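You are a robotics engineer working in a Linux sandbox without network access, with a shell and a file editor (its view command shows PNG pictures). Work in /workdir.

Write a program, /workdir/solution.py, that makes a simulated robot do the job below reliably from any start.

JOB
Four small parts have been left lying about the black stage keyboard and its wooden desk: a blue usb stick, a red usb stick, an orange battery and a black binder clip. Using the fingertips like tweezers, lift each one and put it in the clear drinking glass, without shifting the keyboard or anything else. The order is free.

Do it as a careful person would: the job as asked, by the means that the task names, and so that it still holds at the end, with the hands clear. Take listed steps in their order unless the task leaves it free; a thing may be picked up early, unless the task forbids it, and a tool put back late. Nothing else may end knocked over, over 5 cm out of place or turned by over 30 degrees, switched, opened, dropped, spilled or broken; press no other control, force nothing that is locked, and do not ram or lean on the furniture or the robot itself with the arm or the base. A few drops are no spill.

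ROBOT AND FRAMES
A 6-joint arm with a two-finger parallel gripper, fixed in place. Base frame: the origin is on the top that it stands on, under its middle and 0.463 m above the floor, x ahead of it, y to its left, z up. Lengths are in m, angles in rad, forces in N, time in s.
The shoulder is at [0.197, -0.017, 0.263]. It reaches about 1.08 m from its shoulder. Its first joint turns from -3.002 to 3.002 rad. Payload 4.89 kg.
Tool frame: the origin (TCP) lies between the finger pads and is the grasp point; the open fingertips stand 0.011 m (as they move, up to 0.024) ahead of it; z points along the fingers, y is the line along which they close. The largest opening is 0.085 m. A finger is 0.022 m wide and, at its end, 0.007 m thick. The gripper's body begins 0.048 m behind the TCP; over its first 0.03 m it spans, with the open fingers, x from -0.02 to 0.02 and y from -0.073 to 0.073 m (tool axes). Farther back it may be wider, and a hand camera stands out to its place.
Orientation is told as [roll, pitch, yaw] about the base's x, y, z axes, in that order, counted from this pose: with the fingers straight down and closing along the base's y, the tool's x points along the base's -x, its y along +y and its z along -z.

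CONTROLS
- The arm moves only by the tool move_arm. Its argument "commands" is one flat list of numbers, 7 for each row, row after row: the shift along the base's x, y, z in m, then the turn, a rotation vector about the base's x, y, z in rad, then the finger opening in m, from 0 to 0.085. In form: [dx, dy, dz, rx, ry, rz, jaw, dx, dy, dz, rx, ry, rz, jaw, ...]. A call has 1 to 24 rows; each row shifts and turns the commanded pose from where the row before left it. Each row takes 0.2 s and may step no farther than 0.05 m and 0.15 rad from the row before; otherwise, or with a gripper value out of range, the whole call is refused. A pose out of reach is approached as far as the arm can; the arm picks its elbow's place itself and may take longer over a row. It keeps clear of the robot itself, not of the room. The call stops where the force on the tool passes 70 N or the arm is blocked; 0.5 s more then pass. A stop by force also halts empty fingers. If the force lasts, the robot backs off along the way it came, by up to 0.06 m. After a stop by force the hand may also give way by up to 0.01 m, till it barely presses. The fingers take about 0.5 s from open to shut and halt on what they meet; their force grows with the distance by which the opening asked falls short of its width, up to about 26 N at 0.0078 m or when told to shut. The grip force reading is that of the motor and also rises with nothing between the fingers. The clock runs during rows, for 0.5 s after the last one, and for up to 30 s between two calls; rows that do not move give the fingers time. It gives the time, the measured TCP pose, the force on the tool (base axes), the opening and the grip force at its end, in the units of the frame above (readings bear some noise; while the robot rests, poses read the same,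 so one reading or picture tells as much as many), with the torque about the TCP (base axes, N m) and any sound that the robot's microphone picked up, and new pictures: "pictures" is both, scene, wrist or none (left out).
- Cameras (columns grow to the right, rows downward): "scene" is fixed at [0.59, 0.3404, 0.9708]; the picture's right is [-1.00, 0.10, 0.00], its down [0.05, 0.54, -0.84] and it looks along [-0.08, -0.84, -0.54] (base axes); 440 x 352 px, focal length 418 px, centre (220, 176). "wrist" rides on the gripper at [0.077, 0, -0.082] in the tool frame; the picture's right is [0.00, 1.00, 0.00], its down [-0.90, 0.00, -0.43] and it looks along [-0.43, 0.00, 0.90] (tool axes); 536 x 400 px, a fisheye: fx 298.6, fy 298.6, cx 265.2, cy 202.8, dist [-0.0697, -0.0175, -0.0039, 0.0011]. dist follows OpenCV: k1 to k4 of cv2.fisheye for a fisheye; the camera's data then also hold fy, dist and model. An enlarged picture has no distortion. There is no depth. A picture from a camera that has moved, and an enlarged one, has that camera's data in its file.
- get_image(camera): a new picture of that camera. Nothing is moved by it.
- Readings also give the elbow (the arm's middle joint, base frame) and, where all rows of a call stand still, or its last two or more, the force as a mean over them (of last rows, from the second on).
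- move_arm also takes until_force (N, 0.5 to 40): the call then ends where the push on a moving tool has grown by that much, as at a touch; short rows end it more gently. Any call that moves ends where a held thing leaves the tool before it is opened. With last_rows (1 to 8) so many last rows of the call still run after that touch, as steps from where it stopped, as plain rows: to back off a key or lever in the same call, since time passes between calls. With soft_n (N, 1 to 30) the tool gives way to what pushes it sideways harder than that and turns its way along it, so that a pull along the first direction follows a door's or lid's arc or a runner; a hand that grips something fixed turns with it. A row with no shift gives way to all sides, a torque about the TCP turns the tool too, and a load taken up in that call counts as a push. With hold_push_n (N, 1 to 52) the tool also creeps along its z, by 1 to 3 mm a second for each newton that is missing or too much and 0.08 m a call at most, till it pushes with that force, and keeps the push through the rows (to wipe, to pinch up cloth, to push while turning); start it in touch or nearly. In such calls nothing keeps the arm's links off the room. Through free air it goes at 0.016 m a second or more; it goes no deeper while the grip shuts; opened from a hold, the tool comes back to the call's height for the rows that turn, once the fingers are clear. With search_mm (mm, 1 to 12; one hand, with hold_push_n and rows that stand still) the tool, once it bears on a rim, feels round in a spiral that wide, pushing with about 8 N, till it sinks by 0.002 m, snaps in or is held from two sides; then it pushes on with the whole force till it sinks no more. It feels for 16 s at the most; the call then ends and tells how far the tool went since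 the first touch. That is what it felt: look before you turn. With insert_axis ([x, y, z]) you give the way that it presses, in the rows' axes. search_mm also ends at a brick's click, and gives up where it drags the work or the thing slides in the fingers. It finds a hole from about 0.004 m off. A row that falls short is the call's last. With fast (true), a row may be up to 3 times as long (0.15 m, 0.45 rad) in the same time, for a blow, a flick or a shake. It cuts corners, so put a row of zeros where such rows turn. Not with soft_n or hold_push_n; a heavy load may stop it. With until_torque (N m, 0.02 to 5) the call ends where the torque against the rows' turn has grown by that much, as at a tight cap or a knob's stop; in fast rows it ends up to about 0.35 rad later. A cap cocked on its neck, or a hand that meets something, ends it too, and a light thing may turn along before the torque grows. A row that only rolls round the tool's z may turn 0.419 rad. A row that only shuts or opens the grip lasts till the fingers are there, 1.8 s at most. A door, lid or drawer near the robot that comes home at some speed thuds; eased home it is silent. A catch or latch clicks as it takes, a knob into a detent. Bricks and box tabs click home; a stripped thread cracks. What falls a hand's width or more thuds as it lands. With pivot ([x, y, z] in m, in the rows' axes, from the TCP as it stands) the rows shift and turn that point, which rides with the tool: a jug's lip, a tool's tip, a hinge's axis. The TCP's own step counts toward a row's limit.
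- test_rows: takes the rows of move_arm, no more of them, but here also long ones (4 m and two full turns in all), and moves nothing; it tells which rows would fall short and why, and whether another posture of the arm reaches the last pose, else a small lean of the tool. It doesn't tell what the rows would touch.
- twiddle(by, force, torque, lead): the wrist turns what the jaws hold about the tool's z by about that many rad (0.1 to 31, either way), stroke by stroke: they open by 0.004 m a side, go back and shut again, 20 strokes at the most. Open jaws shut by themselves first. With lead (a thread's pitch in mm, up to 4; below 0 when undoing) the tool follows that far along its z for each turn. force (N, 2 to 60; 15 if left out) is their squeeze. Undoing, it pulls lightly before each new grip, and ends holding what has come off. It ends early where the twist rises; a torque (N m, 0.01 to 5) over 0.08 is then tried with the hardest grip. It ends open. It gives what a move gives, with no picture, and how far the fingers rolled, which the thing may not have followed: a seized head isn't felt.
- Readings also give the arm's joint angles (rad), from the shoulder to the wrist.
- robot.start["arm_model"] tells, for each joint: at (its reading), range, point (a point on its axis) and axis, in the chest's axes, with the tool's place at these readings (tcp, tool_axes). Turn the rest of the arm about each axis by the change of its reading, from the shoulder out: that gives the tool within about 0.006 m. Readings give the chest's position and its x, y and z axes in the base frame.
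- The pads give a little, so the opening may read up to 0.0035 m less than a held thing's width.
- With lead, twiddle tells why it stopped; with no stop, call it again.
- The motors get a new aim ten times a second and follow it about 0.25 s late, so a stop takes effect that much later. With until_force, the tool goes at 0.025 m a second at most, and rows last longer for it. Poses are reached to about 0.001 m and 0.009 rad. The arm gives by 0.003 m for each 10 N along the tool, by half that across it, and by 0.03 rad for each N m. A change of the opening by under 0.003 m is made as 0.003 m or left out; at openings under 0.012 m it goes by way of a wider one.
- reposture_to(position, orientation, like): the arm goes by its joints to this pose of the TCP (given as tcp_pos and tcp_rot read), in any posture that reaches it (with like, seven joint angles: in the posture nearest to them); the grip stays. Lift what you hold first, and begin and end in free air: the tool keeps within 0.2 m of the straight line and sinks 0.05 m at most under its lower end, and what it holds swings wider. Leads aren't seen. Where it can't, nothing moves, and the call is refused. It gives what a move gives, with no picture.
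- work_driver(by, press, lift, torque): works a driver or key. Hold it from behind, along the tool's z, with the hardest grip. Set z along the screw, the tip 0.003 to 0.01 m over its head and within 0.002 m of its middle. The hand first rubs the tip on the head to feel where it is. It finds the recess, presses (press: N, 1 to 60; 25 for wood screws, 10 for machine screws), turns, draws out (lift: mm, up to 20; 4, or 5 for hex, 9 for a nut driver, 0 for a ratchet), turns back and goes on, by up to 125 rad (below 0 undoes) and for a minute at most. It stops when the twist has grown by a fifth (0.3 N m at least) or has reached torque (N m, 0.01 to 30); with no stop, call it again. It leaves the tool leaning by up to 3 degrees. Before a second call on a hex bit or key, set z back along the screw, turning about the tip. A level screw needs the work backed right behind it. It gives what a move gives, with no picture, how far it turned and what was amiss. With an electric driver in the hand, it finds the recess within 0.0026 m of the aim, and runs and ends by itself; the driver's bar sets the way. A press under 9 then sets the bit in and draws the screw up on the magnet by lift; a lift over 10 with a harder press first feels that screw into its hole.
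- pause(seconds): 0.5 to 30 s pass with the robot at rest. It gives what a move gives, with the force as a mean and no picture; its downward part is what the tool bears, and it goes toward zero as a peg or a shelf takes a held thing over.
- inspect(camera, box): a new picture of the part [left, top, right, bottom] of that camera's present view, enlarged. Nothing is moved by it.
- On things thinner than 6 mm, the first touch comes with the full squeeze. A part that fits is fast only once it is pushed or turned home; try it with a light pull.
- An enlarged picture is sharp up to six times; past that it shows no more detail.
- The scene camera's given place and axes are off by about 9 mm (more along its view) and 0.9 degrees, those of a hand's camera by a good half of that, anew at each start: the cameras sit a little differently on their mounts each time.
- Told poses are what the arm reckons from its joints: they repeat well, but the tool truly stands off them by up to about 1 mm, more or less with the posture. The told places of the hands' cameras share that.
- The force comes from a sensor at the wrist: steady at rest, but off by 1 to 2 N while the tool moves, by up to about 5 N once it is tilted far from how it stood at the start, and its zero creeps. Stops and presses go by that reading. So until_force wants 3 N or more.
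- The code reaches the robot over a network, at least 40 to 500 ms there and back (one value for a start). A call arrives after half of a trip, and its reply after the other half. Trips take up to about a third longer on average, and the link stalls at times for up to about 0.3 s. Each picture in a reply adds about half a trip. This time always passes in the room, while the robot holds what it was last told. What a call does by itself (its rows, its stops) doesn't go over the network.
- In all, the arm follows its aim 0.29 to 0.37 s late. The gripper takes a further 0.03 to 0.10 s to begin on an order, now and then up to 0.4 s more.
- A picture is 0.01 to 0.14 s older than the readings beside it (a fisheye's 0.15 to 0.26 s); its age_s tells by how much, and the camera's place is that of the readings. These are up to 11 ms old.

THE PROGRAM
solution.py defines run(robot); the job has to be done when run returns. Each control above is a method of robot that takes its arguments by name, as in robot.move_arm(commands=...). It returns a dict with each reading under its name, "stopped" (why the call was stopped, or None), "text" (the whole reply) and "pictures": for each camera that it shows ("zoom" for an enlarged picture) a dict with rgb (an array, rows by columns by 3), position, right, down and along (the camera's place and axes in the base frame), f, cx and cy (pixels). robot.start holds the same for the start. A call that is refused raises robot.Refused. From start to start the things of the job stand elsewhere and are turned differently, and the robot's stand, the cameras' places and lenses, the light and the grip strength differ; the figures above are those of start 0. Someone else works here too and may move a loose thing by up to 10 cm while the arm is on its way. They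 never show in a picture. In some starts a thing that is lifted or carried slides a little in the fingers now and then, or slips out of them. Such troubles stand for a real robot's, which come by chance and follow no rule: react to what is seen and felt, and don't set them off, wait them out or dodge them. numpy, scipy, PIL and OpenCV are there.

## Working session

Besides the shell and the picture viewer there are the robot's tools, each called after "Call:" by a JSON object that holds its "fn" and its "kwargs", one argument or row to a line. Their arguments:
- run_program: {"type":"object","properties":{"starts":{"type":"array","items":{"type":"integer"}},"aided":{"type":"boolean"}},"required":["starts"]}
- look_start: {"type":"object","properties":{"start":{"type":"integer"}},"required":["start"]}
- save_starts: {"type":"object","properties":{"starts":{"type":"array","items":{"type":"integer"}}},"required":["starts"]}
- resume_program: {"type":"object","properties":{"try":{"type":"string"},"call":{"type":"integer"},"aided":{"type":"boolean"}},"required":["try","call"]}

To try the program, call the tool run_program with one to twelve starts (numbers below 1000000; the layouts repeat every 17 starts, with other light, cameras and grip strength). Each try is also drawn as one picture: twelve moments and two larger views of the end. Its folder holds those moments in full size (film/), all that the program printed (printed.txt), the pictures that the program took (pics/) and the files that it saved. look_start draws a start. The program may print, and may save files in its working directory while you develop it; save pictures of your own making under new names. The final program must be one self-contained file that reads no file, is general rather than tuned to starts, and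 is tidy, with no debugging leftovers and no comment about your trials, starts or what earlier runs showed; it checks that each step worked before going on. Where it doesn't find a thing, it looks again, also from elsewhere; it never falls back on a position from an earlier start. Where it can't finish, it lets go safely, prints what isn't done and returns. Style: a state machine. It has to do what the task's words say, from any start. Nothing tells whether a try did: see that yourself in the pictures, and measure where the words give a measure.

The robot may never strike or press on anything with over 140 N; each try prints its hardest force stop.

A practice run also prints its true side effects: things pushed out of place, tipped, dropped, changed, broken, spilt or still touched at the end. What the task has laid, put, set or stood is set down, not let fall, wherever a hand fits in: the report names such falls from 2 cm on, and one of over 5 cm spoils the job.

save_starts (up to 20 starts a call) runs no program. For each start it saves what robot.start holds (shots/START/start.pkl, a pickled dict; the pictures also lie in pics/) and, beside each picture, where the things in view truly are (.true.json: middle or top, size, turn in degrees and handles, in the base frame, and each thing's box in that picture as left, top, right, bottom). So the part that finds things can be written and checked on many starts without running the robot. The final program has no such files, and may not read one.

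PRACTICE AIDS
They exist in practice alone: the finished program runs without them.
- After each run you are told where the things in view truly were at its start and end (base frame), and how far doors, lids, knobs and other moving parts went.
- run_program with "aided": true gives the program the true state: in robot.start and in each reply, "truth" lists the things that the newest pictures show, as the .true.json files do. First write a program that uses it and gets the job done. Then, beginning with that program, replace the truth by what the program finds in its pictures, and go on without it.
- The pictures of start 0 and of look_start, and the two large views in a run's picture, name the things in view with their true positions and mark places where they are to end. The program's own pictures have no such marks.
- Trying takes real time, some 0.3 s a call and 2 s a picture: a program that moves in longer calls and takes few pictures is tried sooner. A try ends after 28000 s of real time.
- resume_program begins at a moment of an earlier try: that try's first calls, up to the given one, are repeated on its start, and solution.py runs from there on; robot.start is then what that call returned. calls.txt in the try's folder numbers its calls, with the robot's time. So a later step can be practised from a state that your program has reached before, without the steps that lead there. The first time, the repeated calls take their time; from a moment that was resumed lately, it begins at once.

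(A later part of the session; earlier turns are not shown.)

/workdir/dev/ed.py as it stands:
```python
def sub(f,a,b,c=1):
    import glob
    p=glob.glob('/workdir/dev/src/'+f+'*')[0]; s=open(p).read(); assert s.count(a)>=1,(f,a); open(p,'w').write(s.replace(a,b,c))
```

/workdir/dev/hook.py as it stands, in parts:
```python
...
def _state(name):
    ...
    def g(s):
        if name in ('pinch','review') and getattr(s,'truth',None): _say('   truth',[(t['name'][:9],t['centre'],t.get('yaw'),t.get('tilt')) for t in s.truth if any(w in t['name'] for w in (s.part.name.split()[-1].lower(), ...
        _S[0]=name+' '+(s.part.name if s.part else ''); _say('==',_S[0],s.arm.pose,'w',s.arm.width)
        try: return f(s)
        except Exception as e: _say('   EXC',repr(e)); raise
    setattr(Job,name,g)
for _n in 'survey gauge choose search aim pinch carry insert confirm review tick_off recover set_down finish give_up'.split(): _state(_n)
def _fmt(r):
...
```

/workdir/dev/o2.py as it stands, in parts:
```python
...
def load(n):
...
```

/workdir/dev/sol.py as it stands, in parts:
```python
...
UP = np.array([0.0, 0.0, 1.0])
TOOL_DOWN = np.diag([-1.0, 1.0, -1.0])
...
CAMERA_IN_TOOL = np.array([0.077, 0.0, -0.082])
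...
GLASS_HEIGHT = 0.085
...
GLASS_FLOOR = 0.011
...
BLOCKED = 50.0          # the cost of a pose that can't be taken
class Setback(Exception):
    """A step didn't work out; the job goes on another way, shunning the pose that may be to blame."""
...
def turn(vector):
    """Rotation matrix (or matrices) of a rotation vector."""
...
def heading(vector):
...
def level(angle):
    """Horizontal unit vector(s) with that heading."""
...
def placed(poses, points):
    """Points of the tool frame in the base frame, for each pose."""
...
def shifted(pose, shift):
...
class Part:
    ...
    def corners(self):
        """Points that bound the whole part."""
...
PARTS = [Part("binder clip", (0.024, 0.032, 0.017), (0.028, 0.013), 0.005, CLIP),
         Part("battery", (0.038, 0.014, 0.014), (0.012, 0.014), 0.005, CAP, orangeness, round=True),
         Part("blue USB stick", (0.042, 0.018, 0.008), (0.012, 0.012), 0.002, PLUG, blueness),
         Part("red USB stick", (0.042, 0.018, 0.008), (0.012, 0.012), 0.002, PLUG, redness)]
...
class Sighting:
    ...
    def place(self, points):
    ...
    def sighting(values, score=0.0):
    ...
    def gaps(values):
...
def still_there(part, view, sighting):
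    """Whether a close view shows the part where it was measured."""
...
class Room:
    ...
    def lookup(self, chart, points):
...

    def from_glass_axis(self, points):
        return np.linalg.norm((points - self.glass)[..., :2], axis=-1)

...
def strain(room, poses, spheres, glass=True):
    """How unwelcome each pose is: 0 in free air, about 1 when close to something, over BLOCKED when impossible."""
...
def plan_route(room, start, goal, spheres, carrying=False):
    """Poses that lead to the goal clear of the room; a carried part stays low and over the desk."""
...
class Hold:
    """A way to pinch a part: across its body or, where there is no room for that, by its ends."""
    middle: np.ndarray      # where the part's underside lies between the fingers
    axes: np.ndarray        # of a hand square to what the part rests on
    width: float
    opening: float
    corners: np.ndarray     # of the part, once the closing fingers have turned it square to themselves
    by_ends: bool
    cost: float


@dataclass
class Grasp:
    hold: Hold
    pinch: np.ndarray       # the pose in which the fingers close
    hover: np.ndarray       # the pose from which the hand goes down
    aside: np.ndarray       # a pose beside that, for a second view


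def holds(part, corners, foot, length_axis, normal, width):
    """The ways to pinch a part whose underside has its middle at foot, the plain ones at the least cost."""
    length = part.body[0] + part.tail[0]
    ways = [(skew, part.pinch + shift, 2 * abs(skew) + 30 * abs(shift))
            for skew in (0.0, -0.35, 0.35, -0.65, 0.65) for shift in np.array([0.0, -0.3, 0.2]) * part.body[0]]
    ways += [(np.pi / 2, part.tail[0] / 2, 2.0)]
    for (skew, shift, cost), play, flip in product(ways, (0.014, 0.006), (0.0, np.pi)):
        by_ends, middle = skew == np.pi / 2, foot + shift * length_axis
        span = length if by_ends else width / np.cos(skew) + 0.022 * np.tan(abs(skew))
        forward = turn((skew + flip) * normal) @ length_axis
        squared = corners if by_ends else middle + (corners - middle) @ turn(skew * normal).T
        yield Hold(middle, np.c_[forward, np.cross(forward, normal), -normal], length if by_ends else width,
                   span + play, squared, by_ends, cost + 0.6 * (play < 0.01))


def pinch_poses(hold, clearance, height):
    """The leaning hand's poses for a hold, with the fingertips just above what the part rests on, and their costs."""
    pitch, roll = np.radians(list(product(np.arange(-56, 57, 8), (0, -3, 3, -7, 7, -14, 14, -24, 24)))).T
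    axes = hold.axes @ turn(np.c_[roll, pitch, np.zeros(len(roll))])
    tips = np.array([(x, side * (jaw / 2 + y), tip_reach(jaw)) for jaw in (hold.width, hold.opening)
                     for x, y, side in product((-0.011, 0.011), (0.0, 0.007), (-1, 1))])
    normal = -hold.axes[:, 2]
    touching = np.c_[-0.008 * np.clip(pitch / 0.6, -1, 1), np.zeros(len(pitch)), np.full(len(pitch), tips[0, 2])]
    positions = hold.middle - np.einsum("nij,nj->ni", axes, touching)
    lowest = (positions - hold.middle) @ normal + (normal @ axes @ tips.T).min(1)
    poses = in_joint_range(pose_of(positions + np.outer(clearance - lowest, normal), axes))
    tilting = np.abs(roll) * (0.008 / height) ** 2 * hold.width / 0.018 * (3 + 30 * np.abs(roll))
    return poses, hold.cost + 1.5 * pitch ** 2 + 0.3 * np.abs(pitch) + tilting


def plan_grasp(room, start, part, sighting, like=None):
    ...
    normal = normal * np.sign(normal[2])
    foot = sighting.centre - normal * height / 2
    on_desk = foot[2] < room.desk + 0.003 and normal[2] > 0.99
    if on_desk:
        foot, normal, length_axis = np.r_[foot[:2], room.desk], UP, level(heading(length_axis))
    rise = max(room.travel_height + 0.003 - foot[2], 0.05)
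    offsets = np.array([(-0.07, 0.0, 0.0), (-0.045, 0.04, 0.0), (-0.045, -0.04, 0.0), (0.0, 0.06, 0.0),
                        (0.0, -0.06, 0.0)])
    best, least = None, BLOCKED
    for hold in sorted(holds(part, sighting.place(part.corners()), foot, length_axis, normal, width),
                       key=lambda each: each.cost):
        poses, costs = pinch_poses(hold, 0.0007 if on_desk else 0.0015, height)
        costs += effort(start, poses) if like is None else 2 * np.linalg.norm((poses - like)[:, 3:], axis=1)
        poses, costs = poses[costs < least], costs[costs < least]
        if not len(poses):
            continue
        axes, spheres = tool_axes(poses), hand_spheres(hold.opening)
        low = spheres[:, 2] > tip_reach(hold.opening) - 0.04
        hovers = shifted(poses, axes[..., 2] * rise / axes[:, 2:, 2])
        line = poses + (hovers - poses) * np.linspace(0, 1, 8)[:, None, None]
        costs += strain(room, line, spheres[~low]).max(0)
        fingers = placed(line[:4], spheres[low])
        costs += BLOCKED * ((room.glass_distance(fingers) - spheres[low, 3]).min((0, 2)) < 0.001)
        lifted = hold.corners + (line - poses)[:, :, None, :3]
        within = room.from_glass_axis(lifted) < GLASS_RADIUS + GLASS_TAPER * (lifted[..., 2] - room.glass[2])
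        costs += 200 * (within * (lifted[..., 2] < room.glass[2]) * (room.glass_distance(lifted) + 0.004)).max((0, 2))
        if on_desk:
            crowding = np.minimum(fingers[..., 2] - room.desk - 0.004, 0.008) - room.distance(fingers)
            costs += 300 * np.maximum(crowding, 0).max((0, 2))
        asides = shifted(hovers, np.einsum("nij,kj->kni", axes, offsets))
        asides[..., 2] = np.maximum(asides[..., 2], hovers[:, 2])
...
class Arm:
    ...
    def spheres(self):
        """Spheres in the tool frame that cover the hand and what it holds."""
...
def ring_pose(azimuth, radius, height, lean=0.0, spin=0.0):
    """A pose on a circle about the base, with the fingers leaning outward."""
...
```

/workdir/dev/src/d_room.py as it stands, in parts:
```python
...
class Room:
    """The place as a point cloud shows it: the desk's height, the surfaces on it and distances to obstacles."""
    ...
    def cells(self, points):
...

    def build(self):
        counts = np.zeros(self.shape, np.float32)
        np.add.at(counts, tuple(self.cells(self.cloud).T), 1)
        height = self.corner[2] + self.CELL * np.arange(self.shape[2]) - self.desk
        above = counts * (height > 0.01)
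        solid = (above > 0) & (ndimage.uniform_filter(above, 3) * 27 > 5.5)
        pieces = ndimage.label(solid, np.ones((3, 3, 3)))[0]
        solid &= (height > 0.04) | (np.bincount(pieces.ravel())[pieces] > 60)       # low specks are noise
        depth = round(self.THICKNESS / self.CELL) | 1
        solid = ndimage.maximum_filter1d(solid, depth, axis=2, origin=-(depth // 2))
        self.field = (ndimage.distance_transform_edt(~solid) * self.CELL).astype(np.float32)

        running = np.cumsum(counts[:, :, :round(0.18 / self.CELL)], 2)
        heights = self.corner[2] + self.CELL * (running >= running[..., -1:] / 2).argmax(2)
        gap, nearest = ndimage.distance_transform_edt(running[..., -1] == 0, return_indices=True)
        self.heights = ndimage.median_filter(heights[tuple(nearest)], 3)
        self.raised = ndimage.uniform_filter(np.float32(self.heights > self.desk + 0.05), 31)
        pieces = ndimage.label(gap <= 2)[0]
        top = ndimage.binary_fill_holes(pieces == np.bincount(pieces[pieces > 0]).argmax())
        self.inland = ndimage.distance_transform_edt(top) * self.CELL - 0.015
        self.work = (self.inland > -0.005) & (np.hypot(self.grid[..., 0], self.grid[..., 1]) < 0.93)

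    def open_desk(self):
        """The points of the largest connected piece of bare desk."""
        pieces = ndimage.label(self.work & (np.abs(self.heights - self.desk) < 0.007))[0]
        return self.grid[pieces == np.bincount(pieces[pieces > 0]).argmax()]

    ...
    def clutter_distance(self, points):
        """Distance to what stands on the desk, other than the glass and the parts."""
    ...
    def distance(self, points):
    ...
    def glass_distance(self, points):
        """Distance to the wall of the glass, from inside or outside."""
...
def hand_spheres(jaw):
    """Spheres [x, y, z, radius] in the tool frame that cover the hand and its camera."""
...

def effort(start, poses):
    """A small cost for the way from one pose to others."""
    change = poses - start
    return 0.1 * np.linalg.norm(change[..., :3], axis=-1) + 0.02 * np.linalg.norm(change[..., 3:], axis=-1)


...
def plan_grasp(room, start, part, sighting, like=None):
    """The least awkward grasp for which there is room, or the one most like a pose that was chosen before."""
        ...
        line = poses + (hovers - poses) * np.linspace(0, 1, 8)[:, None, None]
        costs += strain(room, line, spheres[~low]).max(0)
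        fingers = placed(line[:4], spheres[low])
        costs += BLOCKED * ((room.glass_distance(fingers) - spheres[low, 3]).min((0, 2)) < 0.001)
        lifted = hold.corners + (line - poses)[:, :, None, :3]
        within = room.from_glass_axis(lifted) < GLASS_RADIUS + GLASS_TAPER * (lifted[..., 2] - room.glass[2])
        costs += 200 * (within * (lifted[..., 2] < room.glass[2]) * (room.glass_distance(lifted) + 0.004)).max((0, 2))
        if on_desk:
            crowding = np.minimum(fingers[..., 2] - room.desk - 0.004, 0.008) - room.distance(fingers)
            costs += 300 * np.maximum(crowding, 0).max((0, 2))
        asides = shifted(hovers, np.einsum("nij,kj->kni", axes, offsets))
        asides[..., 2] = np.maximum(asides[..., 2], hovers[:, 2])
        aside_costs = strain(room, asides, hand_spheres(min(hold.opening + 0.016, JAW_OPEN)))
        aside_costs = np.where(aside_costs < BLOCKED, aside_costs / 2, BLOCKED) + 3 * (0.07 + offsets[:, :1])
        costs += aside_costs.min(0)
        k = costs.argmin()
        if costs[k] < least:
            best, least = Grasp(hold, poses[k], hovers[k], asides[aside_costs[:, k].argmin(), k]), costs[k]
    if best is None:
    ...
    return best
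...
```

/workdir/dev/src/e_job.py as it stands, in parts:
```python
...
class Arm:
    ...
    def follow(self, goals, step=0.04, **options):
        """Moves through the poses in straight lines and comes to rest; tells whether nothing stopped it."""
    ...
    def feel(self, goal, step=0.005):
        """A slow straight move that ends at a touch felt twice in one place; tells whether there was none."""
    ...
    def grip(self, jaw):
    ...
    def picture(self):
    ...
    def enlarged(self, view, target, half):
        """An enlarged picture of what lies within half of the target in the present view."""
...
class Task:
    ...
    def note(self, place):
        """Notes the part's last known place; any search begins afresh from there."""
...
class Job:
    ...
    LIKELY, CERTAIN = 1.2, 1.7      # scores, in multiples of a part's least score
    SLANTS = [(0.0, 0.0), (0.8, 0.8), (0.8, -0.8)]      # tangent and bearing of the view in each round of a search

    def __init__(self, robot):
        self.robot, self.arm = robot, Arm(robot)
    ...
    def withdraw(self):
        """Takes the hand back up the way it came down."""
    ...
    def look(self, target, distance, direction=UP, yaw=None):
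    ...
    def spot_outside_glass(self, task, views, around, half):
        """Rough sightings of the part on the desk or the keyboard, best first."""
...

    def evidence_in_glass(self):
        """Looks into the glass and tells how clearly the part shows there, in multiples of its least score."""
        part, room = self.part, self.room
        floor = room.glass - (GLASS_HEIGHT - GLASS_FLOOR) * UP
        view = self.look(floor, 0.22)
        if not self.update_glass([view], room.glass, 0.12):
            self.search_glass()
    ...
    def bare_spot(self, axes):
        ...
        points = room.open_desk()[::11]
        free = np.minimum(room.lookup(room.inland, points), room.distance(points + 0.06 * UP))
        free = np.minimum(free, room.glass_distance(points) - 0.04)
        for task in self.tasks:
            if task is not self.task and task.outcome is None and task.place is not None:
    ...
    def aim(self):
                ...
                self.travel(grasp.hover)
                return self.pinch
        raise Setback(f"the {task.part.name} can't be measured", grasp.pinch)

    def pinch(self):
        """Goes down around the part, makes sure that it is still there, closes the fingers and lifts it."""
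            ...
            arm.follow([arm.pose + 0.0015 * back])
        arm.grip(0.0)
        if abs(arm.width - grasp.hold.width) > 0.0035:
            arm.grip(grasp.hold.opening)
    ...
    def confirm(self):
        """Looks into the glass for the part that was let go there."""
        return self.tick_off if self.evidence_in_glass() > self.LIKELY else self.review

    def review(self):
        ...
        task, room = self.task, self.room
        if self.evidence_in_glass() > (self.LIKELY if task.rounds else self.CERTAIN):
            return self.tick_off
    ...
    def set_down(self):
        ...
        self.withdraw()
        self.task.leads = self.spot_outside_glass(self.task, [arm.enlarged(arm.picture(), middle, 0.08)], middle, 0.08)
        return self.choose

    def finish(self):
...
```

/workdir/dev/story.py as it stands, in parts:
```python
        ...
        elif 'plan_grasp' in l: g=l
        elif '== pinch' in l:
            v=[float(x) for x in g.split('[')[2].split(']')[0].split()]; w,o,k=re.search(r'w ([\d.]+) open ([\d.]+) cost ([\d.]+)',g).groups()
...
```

View /workdir/pics/a.png

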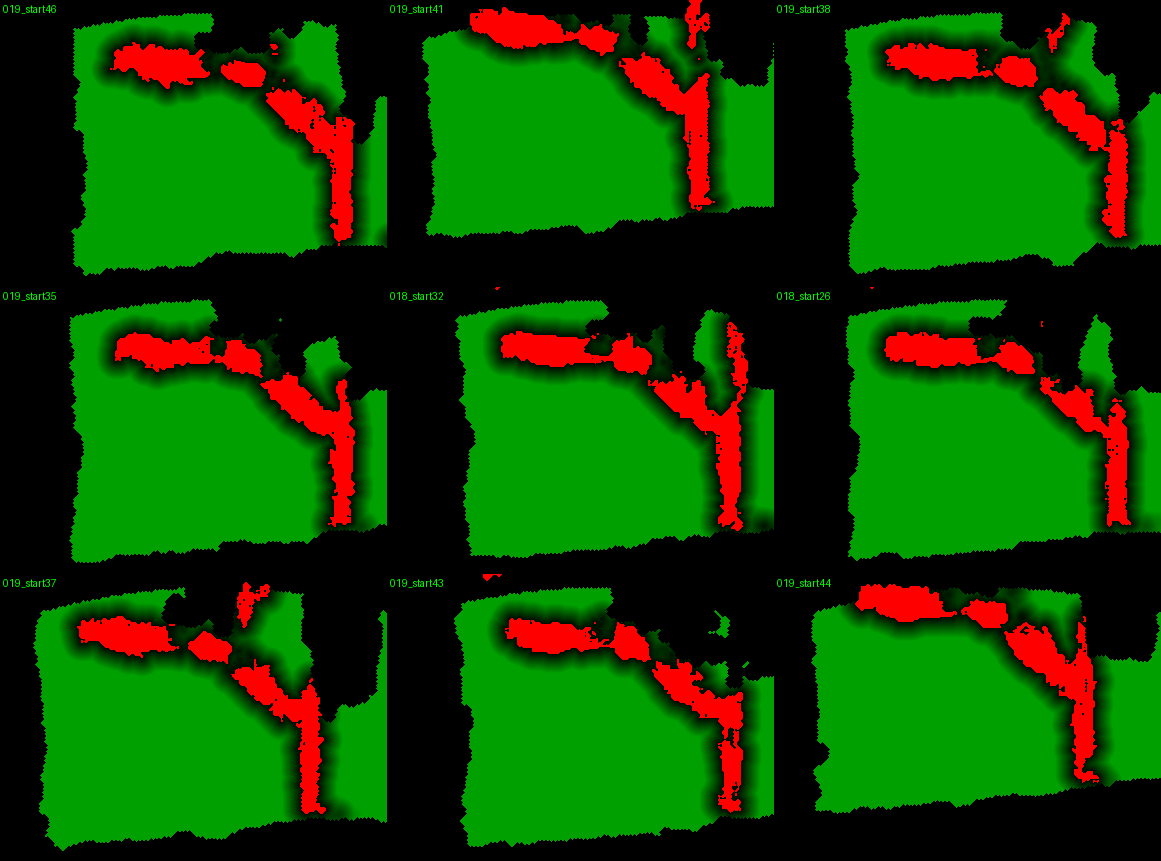

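```bash
cd /workdir/dev; python - <<'E'
from ed import sub
a=open('src/d_room.py').read()
i=a.index("    def build(self):"); j=a.index("    def open_desk")
sub('d',a[i:j],'''    def build(self):
        counts = np.zeros(self.shape, np.float32)
        np.add.at(counts, tuple(self.cells(self.cloud).T), 1)
        levels = self.corner[2] + self.CELL * np.arange(self.shape[2])

        running = np.cumsum(counts[:, :, levels < self.desk + 0.16], 2)
        gap, nearest = ndimage.distance_transform_edt(running[..., -1] == 0, return_indices=True)
        self.heights = ndimage.median_filter(levels[(running >= running[..., -1:] / 2).argmax(2)][tuple(nearest)], 3)
        self.raised = ndimage.uniform_filter(np.float32(self.heights > self.desk + 0.05), 31)
        pieces = ndimage.label(gap <= 2)[0]
        top = ndimage.binary_fill_holes(pieces == np.bincount(pieces[pieces > 0]).argmax())
        self.inland = ndimage.distance_transform_edt(top) * self.CELL - 0.015
        self.work = (self.inland > -0.005) & (np.hypot(self.grid[..., 0], self.grid[..., 1]) < 0.93)

        counts *= levels > self.desk + 0.01
        solid = (counts > 0) & (ndimage.uniform_filter(counts, 3) * 27 > 5.5)
        pieces = ndimage.label(solid, np.ones((3, 3, 3)))[0]
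        solid &= (levels > self.desk + 0.04) | (np.bincount(pieces.ravel())[pieces] > 60)      # low specks are noise
        depth = round(self.THICKNESS / self.CELL) | 1
        solid = ndimage.maximum_filter1d(solid, depth, axis=2, origin=-(depth // 2))
        solid |= (top & (self.heights > self.desk + 0.05))[..., None] & (levels < self.heights[..., None])
        inside = np.maximum(ndimage.distance_transform_edt(solid) - 1, 0)
        self.field = np.float32(ndimage.distance_transform_edt(~solid) - inside) * self.CELL

''')
sub('d','''            crowding = np.minimum(fingers[..., 2] - room.desk - 0.004, 0.008) - room.distance(fingers)
            costs += 300 * np.maximum(crowding, 0).max((0, 2))
''','''            crowding = (spheres[low, 3] + 0.002 - room.clutter_distance(fingers)).max((0, 2))
            costs += 500 * np.maximum(crowding, 0) + BLOCKED * (crowding > 0.01)
''')
sub('d','''        costs += aside_costs.min(0)
''','''        aside_costs += 0.4 * obscured(room, asides, sighting.centre)
        costs += aside_costs.min(0) + 0.8 * obscured(room, hovers, sighting.centre)
''')
sub('d','''def effort(''','''def obscured(room, poses, target):
    """Whether the hand camera would see the target through the glass, or not at all."""
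    line = target + (placed(poses, CAMERA_IN_TOOL[None]) - target) * np.linspace(0.15, 1, 24)[:, None]
    return np.minimum(room.glass_distance(line) - 0.007, room.distance(line) - 0.002).min(-1) < 0


def effort(''')
E
cat > t33.py <<'E'
from o2 import *
import re
def getroom(run):
    D=load(run); room=Room(D['cloud']); room.desk=D['desk']
    tr=open(glob.glob(f'/workdir/runs/{run}*')[0]+'/trace.txt').read()
    room.glass=np.median([[float(x) for x in p.split()] for p in re.findall(r'find_rim \[[\d, ]+\] \[([^\]]+)\]',tr)],0)
    return room
if __name__=='__main__':
  for run,k,p,yaw,roll in (('019_start46',3,(0.6104,-0.4501,0.306),-81,0),('018_start26',2,(0.601,-0.4115,0.311),110,90),('018_start32',3,(0.586,-0.396,0.306),42,0),('018_start24',2,(0.512,-0.484,0.306),163,0),('019_start41',2,(0.545,-0.625,0.306),40,0)):
    room=getroom(run); s=Sighting(np.array(p),turn(np.radians(yaw)*UP)@turn([np.radians(roll),0,0]),1); t0=time.time()
    try:
        g=plan_grasp(room,ring_pose(-0.8,0.6,0.5),PARTS[k],s); sp=hand_spheres(g.hold.opening)
        print(run,g.pinch,'w',g.hold.width,round(g.hold.opening,3),g.hold.cost,'finger gap',(room.clutter_distance(placed(g.pinch,sp))-sp[:,3]).min().round(4),obscured(room,g.hover,s.centre),obscured(room,g.aside,s.centre),round(time.time()-t0,1))
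    except Setback as e: print(run,e)
E
python t33.py
```

```text
019_start46 [ 0.6031 -0.436   0.3303 -0.3485 -0.4396 -0.7637] w 0.018 0.045 2.278 finger gap -0.0019 False False 1.5
018_start26 [ 0.5899 -0.4103  0.3344 -0.1191 -0.4891 -1.2217] w 0.008 0.022 0.0 finger gap 0.0073 False False 0.3
018_start32 no room for the hand at the red USB stick
018_start24 [ 0.5226 -0.4838  0.3295 -0.1629  0.0887 -2.7883] w 0.018 0.053 1.678 finger gap 0.0012 False False 1.4
019_start41 [ 0.5441 -0.6257  0.3288  0.1795 -0.2139  0.6981] w 0.018 0.032 0.0 finger gap 0.0048 False False 0.1
```

```bash
cd /workdir/dev; python - <<'E'
from ed import sub
sub('d','''def strain(room, poses, spheres, glass=True):''','''def strain(room, poses, spheres, glass=True, snug=False):''')
sub('d','''    gap = np.minimum((room.distance(points) - spheres[:, 3]).min(-1), room.distance(links).min(-1) - 0.06)
''','''    gaps = (room.distance(points) - spheres[:, 3]) * np.where(snug & (spheres[:, 2] > -0.02), 2.2, 1)
    gap = np.minimum(gaps.min(-1), room.distance(links).min(-1) - 0.06)
''')
sub('d','''        rate = 1 + 8 * strain(room, poses, spheres, glass=False) + 1000 * np.maximum(floor - lowest, 0)
        if carrying:
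            rate += 10 * (lowest - floor) + 40 * np.maximum(0.07 - room.lookup(room.inland, poses[..., :3]), 0)
''','''        rate = 1 + 8 * strain(room, poses, spheres, False, carrying) + 1000 * np.maximum(floor - lowest, 0)
        if carrying:
            rate += 20 * (lowest - floor) + 40 * np.maximum(0.07 - room.lookup(room.inland, poses[..., :3]), 0)
''')
sub('d',"for _ in range(7):\n            trials","for _ in range(20 if carrying else 7):\n            trials")
E
cat > t34.py <<'E'
from t33 import *
for run in sys.argv[1:]:
    room=getroom(run); tr=open(glob.glob(f'/workdir/runs/{run}*')[0]+'/trace.txt').read(); D=load(run)
    for name,a,b in re.findall(r'== carry (\w+) [^\[]*\[([^\]]+)\].*\n.*plan_insertion  \[([^\]]+)\]',tr)[:4]:
        if name not in ('red','blue'): continue
        a,b=[np.array(x.split(),float) for x in (a,b)]; held=PARTS[2].corners()*[1,1,-1]+[0,0,0.0218]
        sp=np.r_[hand_spheres(.018),np.c_[held,np.zeros(len(held))]]; t0=time.time()
        r=np.array([a]+plan_route(room,a,b,sp,True)); P=np.vstack([np.linspace(r[i],r[i+1],30) for i in range(3)])
        u=(P[:,0]+P[:,1])/2**.5; v=(P[:,0]-P[:,1])/2**.5; gap=room.distance(placed(P,sp))-sp[:,3]; low=sp[:,2]>-.02
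        print(run[4:],name[:3],'vias',[(round((p[0]+p[1])/2**.5,3),round((p[0]-p[1])/2**.5,3),round(p[2],3),round(np.hypot(*p[3:5]),2)) for p in r.tolist()],'gap tips %.3f rest %.3f'%(gap[:,low].min(),gap[:,~low].min()),round(time.time()-t0,1))
E
python t34.py 019_start46 019_start41 019_start38 019_start36 019_start37 | sed 's/np.float64//g; s/[()]//g'
```

```text
start46 blu vias [0.271, 0.664, 0.493, 0.17, 0.165, 0.657, 0.47, 0.29, 0.078, 0.646, 0.429, 0.28, 0.015, 0.63, 0.444, 0.0] gap tips 0.012 rest 0.025 0.7
start46 red vias [0.419, 0.695, 0.474, 0.0, 0.272, 0.668, 0.48, 0.14, 0.125, 0.649, 0.476, 0.32, 0.013, 0.624, 0.434, 0.0] gap tips 0.010 rest 0.023 0.7
start41 blu vias [0.237, 0.72, 0.492, 0.11, 0.142, 0.704, 0.48, 0.24, 0.034, 0.693, 0.429, 0.23, -0.006, 0.652, 0.432, 0.0] gap tips 0.010 rest 0.027 0.7
start41 blu vias [-0.068, 0.762, 0.432, 0.56, -0.025, 0.692, 0.428, 0.53, -0.019, 0.682, 0.43, 0.19, -0.009, 0.653, 0.45, 0.0] gap tips 0.066 rest 0.029 0.7
start38 blu vias [0.297, 0.672, 0.492, 0.26, 0.25, 0.661, 0.493, 0.19, 0.152, 0.646, 0.469, 0.12, 0.112, 0.604, 0.438, 0.0] gap tips 0.010 rest 0.027 0.7
start38 red vias [0.42, 0.697, 0.474, 0.02, 0.331, 0.659, 0.471, 0.08, 0.167, 0.652, 0.482, 0.09, 0.111, 0.598, 0.435, 0.12] gap tips 0.010 rest 0.025 0.7
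start36 blu vias [0.298, 0.67, 0.492, 0.27, 0.259, 0.664, 0.476, 0.3, 0.174, 0.66, 0.476, 0.17, 0.103, 0.648, 0.437, 0.0] gap tips 0.011 rest 0.023 0.8
start36 red vias [0.42, 0.696, 0.474, 0.01, 0.331, 0.673, 0.46, 0.13, 0.175, 0.66, 0.479, 0.11, 0.105, 0.646, 0.433, 0.0] gap tips 0.011 rest 0.025 0.7
start37 blu vias [0.247, 0.671, 0.493, 0.26, 0.147, 0.655, 0.482, 0.29, 0.022, 0.641, 0.439, 0.27, -0.01, 0.599, 0.437, 0.0] gap tips 0.009 rest 0.026 0.7
start37 red vias [0.369, 0.695, 0.474, 0.01, 0.251, 0.665, 0.471, 0.15, 0.079, 0.65, 0.47, 0.18, -0.003, 0.598, 0.433, 0.0] gap tips 0.011 rest 0.025 0.8
```

```bash
cd /workdir/dev; python - <<'E'
from ed import sub
sub('d','''    def from_glass_axis(''','''    def elbow_room(self, points):
        """How far points on the desk are from its edge, from the glass and from anything beside or above them."""
        return np.minimum.reduce([self.lookup(self.inland, points), self.glass_distance(points) - 0.03,
                                  self.clutter_distance(points + 0.03 * UP), self.clutter_distance(points + 0.2 * UP)])

    def from_glass_axis(''')
sub('d','''    """A way to pinch a part: across its body or, where there is no room for that, by its ends."""
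    middle: np.ndarray      # where the part's underside lies between the fingers
''','''    """A way to take a part: pinched across its body or by its ends, or dragged by the shut fingertips."""
    middle: np.ndarray      # the point of the part's underside between the fingers, or of its top under them
''')
sub('d','''    by_ends: bool
    cost: float
''','''    cost: float
    skew: float = 0.0       # between the part and the open fingers
    by_ends: bool = False
    pull: np.ndarray = None
''')
sub('d','''        yield Hold(middle, np.c_[forward, np.cross(forward, normal), -normal], length if by_ends else width,
                   span + play, squared, by_ends, cost + 0.6 * (play < 0.01))
''','''        yield Hold(middle, np.c_[forward, np.cross(forward, normal), -normal], length if by_ends else width,
                   span + play, squared, cost + 0.6 * (play < 0.01), 0.0 if by_ends else skew, by_ends)


def drags(room, top):
    """The ways to drag a part across the desk to where the hand has more room."""
    pulls = level(np.arange(16) * np.pi / 8)[:, None] * np.array([0.04, 0.07, 0.1, 0.14])[:, None]
    track = top + pulls * np.linspace(0.25, 1, 8)[:, None, None, None]
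    free = (room.glass_distance(track) > 0.014) & (room.lookup(room.inland, track) > 0.02)
    gain = np.minimum(room.elbow_room(top + pulls), 0.04) - room.elbow_room(top)
    gain = (gain - 0.1 * np.linalg.norm(pulls, axis=-1)) * free.all(0)
    for way, yaw in product(np.argsort(-gain.max(1))[:4], np.arange(8) * np.pi / 4):
        if gain[way].max() > 0.005:
            cost = 2.0 + 30 * (gain.max() - gain[way].max())
            yield Hold(top, turn(yaw * UP) @ TOOL_DOWN, 0.0, 0.0, top[None], cost, pull=pulls[way, gain[way].argmax()])
''')
sub('d','''    return poses, hold.cost + 1.5 * pitch ** 2 + 0.3 * np.abs(pitch) + tilting''','''    return poses, hold.cost + 1.5 * pitch ** 2 + (0.3 + 4 * abs(hold.skew)) * np.abs(pitch) + tilting + roll ** 2''')
sub('d','''    best, least = None, BLOCKED
    for hold in sorted(holds(part, sighting.place(part.corners()), foot, length_axis, normal, width),
                       key=lambda each: each.cost):
''','''    ways = list(holds(part, sighting.place(part.corners()), foot, length_axis, normal, width))
    if on_desk and not (part.round or on_edge):
        ways += drags(room, foot + height * UP)
    best, least, shares = None, BLOCKED, np.linspace(0, 1, 8)[:, None, None]
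    for hold in sorted(ways, key=lambda each: each.cost):
''')
sub('d','''        line = poses + (hovers - poses) * np.linspace(0, 1, 8)[:, None, None]
        costs += strain(room, line, spheres[~low]).max(0)
        fingers = placed(line[:4], spheres[low])
''','''        line = poses + (hovers - poses) * shares
        if hold.pull is not None:
            line = np.concatenate([line, shifted(poses, hold.pull * shares), shifted(line, hold.pull)])
        costs += strain(room, line, spheres[~low]).max(0)
        fingers = placed(line, spheres[low])
''')
sub('e','''        free = np.minimum(room.lookup(room.inland, points), room.distance(points + 0.06 * UP))
        free = np.minimum(free, room.glass_distance(points) - 0.04)
''','''        free = room.elbow_room(points)
''')
a=open('src/e_job.py').read()
i=a.index("    def pinch(self):"); j=a.index("        arm.grip(0.0)\n        if abs(arm.width")
sub('e',a[i:j],'''    def approach(self):
        """Goes down to just short of the part, and makes sure on the way that it is still there."""
        arm, part, grasp, sighting = self.arm, self.part, self.grasp, self.sighting
        self.way_out, self.task.leads = [grasp.hover], [sighting]
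        if not arm.feel(grasp.above(0.028)):
            raise Setback("something is in the way of the hand", grasp.pinch)
        if not still_there(part, arm.enlarged(arm.picture(), sighting.centre, 0.06), sighting):
            self.task.leads = []
            raise Setback(f"the {part.name} has been moved", grasp.pinch)
        if not arm.feel(grasp.above(0.004), 0.004):
            raise Setback("something is in the way of the fingers", grasp.pinch)
        return self.pinch if grasp.hold.pull is None else self.drag

    def drag(self):
        """Presses the shut fingertips lightly on a part that can't be pinched where it is, and draws it away."""
        arm, grasp, task = self.arm, self.grasp, self.task
        if arm.feel(grasp.above(-0.004), 0.001):
            raise Setback(f"the {task.part.name} wasn't felt under the fingertips", grasp.pinch)
        start = shifted(arm.pose, -0.001 * UP)
        arm.follow([start, shifted(start, grasp.hold.pull)], 0.004, until_force=15.0)
        way = (arm.pose - start)[:3]
        self.way_out = [shifted(arm.pose, 0.004 * UP), shifted(grasp.hover, way)]
        self.withdraw()
        task.note(self.sighting.centre + way)
        self.look_for_leads(task.place)
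        task.setbacks += 1
        self.room.shunned.append(grasp.pinch)
        return self.choose

    def pinch(self):
        """Closes the fingers on the part and lifts it."""
        arm, part, grasp = self.arm, self.part, self.grasp
        if not arm.feel(grasp.pinch, 0.001):
            arm.follow([shifted(arm.pose, 0.0015 * UP)])
''')
sub('e',"                return self.pinch\n","                return self.approach\n")
sub('d','''    aside: np.ndarray       # a pose beside that, for a second view
''','''    aside: np.ndarray       # a pose beside that, for a second view

    def above(self, height):
        """The pose on the way down that is by so much higher than the pinch."""
        return self.pinch + (self.hover - self.pinch) * height / (self.hover - self.pinch)[2]
''')
sub('e','''        self.task.leads = self.spot_outside_glass(self.task, [arm.enlarged(arm.picture(), middle, 0.08)], middle, 0.08)
        return self.choose
''','''        self.look_for_leads(middle)
        self.task.setbacks += 1
        return self.choose
''')
sub('e','''    def evidence_in_glass(self):
        """Looks into the glass and tells how clearly the part shows there, in multiples of its least score."""
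        part, room = self.part, self.room
        floor = room.glass - (GLASS_HEIGHT - GLASS_FLOOR) * UP
        view = self.look(floor, 0.22)
''','''    def look_for_leads(self, place):
        """Looks for the part near a place that is in view."""
        self.task.leads = self.spot_outside_glass(self.task, [self.arm.enlarged(self.arm.picture(), place, 0.08)],
                                                  place, 0.08)

    def evidence_in_glass(self, slant=0.0):
        """Looks into the glass and tells how clearly the part shows there, in multiples of its least score."""
        part, room = self.part, self.room
        floor = room.glass - (GLASS_HEIGHT - GLASS_FLOOR) * UP
        direction = UP + slant * level(heading(floor) + np.pi / 2)
        view = self.look(floor, 0.22, direction)
''')
sub('e','''            view = self.look(floor, 0.22)
''','''            view = self.look(floor, 0.22, direction)
''')
sub('e','''        return self.tick_off if self.evidence_in_glass() > self.LIKELY else self.review
''','''        seen = any(self.evidence_in_glass(slant) > self.LIKELY for slant in self.GLASS_SLANTS)
        return self.tick_off if seen else self.review
''')
sub('e','''        if self.evidence_in_glass() > (self.LIKELY if task.rounds else self.CERTAIN):''','''        if self.evidence_in_glass(self.GLASS_SLANTS[max(task.rounds - 1, 0)]) > (self.LIKELY if task.rounds else self.CERTAIN):''')
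sub('e','''# tangent and bearing of the view in each round of a search
''','''# tangent and bearing of the view in each round of a search
    GLASS_SLANTS = [0.0, -0.45, 0.45]                   # tangents of the views into the glass
''')
E
sed -i "s/aim pinch carry/aim approach drag pinch carry/; s/if name in ('pinch','review')/if name in ('approach','review')/; s/cost {r.hold.cost:.1f}\"/cost {r.hold.cost:.1f} pull {r.hold.pull}\"/" hook.py; sed -i "s/elif '== pinch' in l:/elif '== drag' in l: out.append('DRAG')\n        elif '== approach' in l:/" story.py
sed -i 's/g.hold.cost,/round(g.hold.cost,1),g.hold.pull,/' t33.py; python t33.py
```

```text
Traceback (most recent call last):
  File "/workdir/dev/t33.py", line 12, in <module>
    g=plan_grasp(room,ring_pose(-0.8,0.6,0.5),PARTS[k],s); sp=hand_spheres(g.hold.opening)
  File "/workdir/dev/sol.py", line 929, in plan_grasp
    ways += drags(room, foot + height * UP)
  File "/workdir/dev/sol.py", line 890, in drags
    gain = np.minimum(room.elbow_room(top + pulls), 0.04) - room.elbow_room(top)
                                                            ~~~~~~~~~~~~~~~^^^^^
  File "/workdir/dev/sol.py", line 710, in elbow_room
    self.clutter_distance(points + 0.03 * UP), self.clutter_distance(points + 0.2 * UP)])
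    ~~~~~~~~~~~~~~~~~~~~~^^^^^^^^^^^^^^^^^^^^
  File "/workdir/dev/sol.py", line 694, in clutter_distance
    return ndimage.map_coordinates(self.field, cells, order=1, mode="constant", cval=0.1)
           ~~~~~~~~~~~~~~~~~~~~~~~^^^^^^^^^^^^^^^^^^^^^^^^^^^^^^^^^^^^^^^^^^^^^^^^^^^^^^^
RuntimeError: input and output rank must be > 0
```

```bash
cd /workdir/dev && wc -l src/*.py && ls
```

```text
  107 src/a_head.py
  195 src/b_view.py
  309 src/c_find.py
  386 src/d_room.py
  524 src/e_job.py
 1521 total
base.py
build.py
data.py
ed.py
gather1.py
gather2.py
hook.py
inject.py
kin.py
mont.py
o2.py
off.py
prep.py
probe.py
sol.py
src
src_015
src_018
story.py
summ.py
t1.py
t10.py
t11.py
t12.py
t13.py
t14.py
t15.py
t16.py
t17.py
t18.py
t19.py
t2.py
t20.py
t21.py
t22.py
t23.py
t24.py
t25.py
t26.py
t27.py
t28.py
t29.py
t3.py
t30.py
t31.py
t32.py
t33.py
t34.py
t4.py
t5.py
t6.py
t7.py
t8.py
t9.py
vis.py
```

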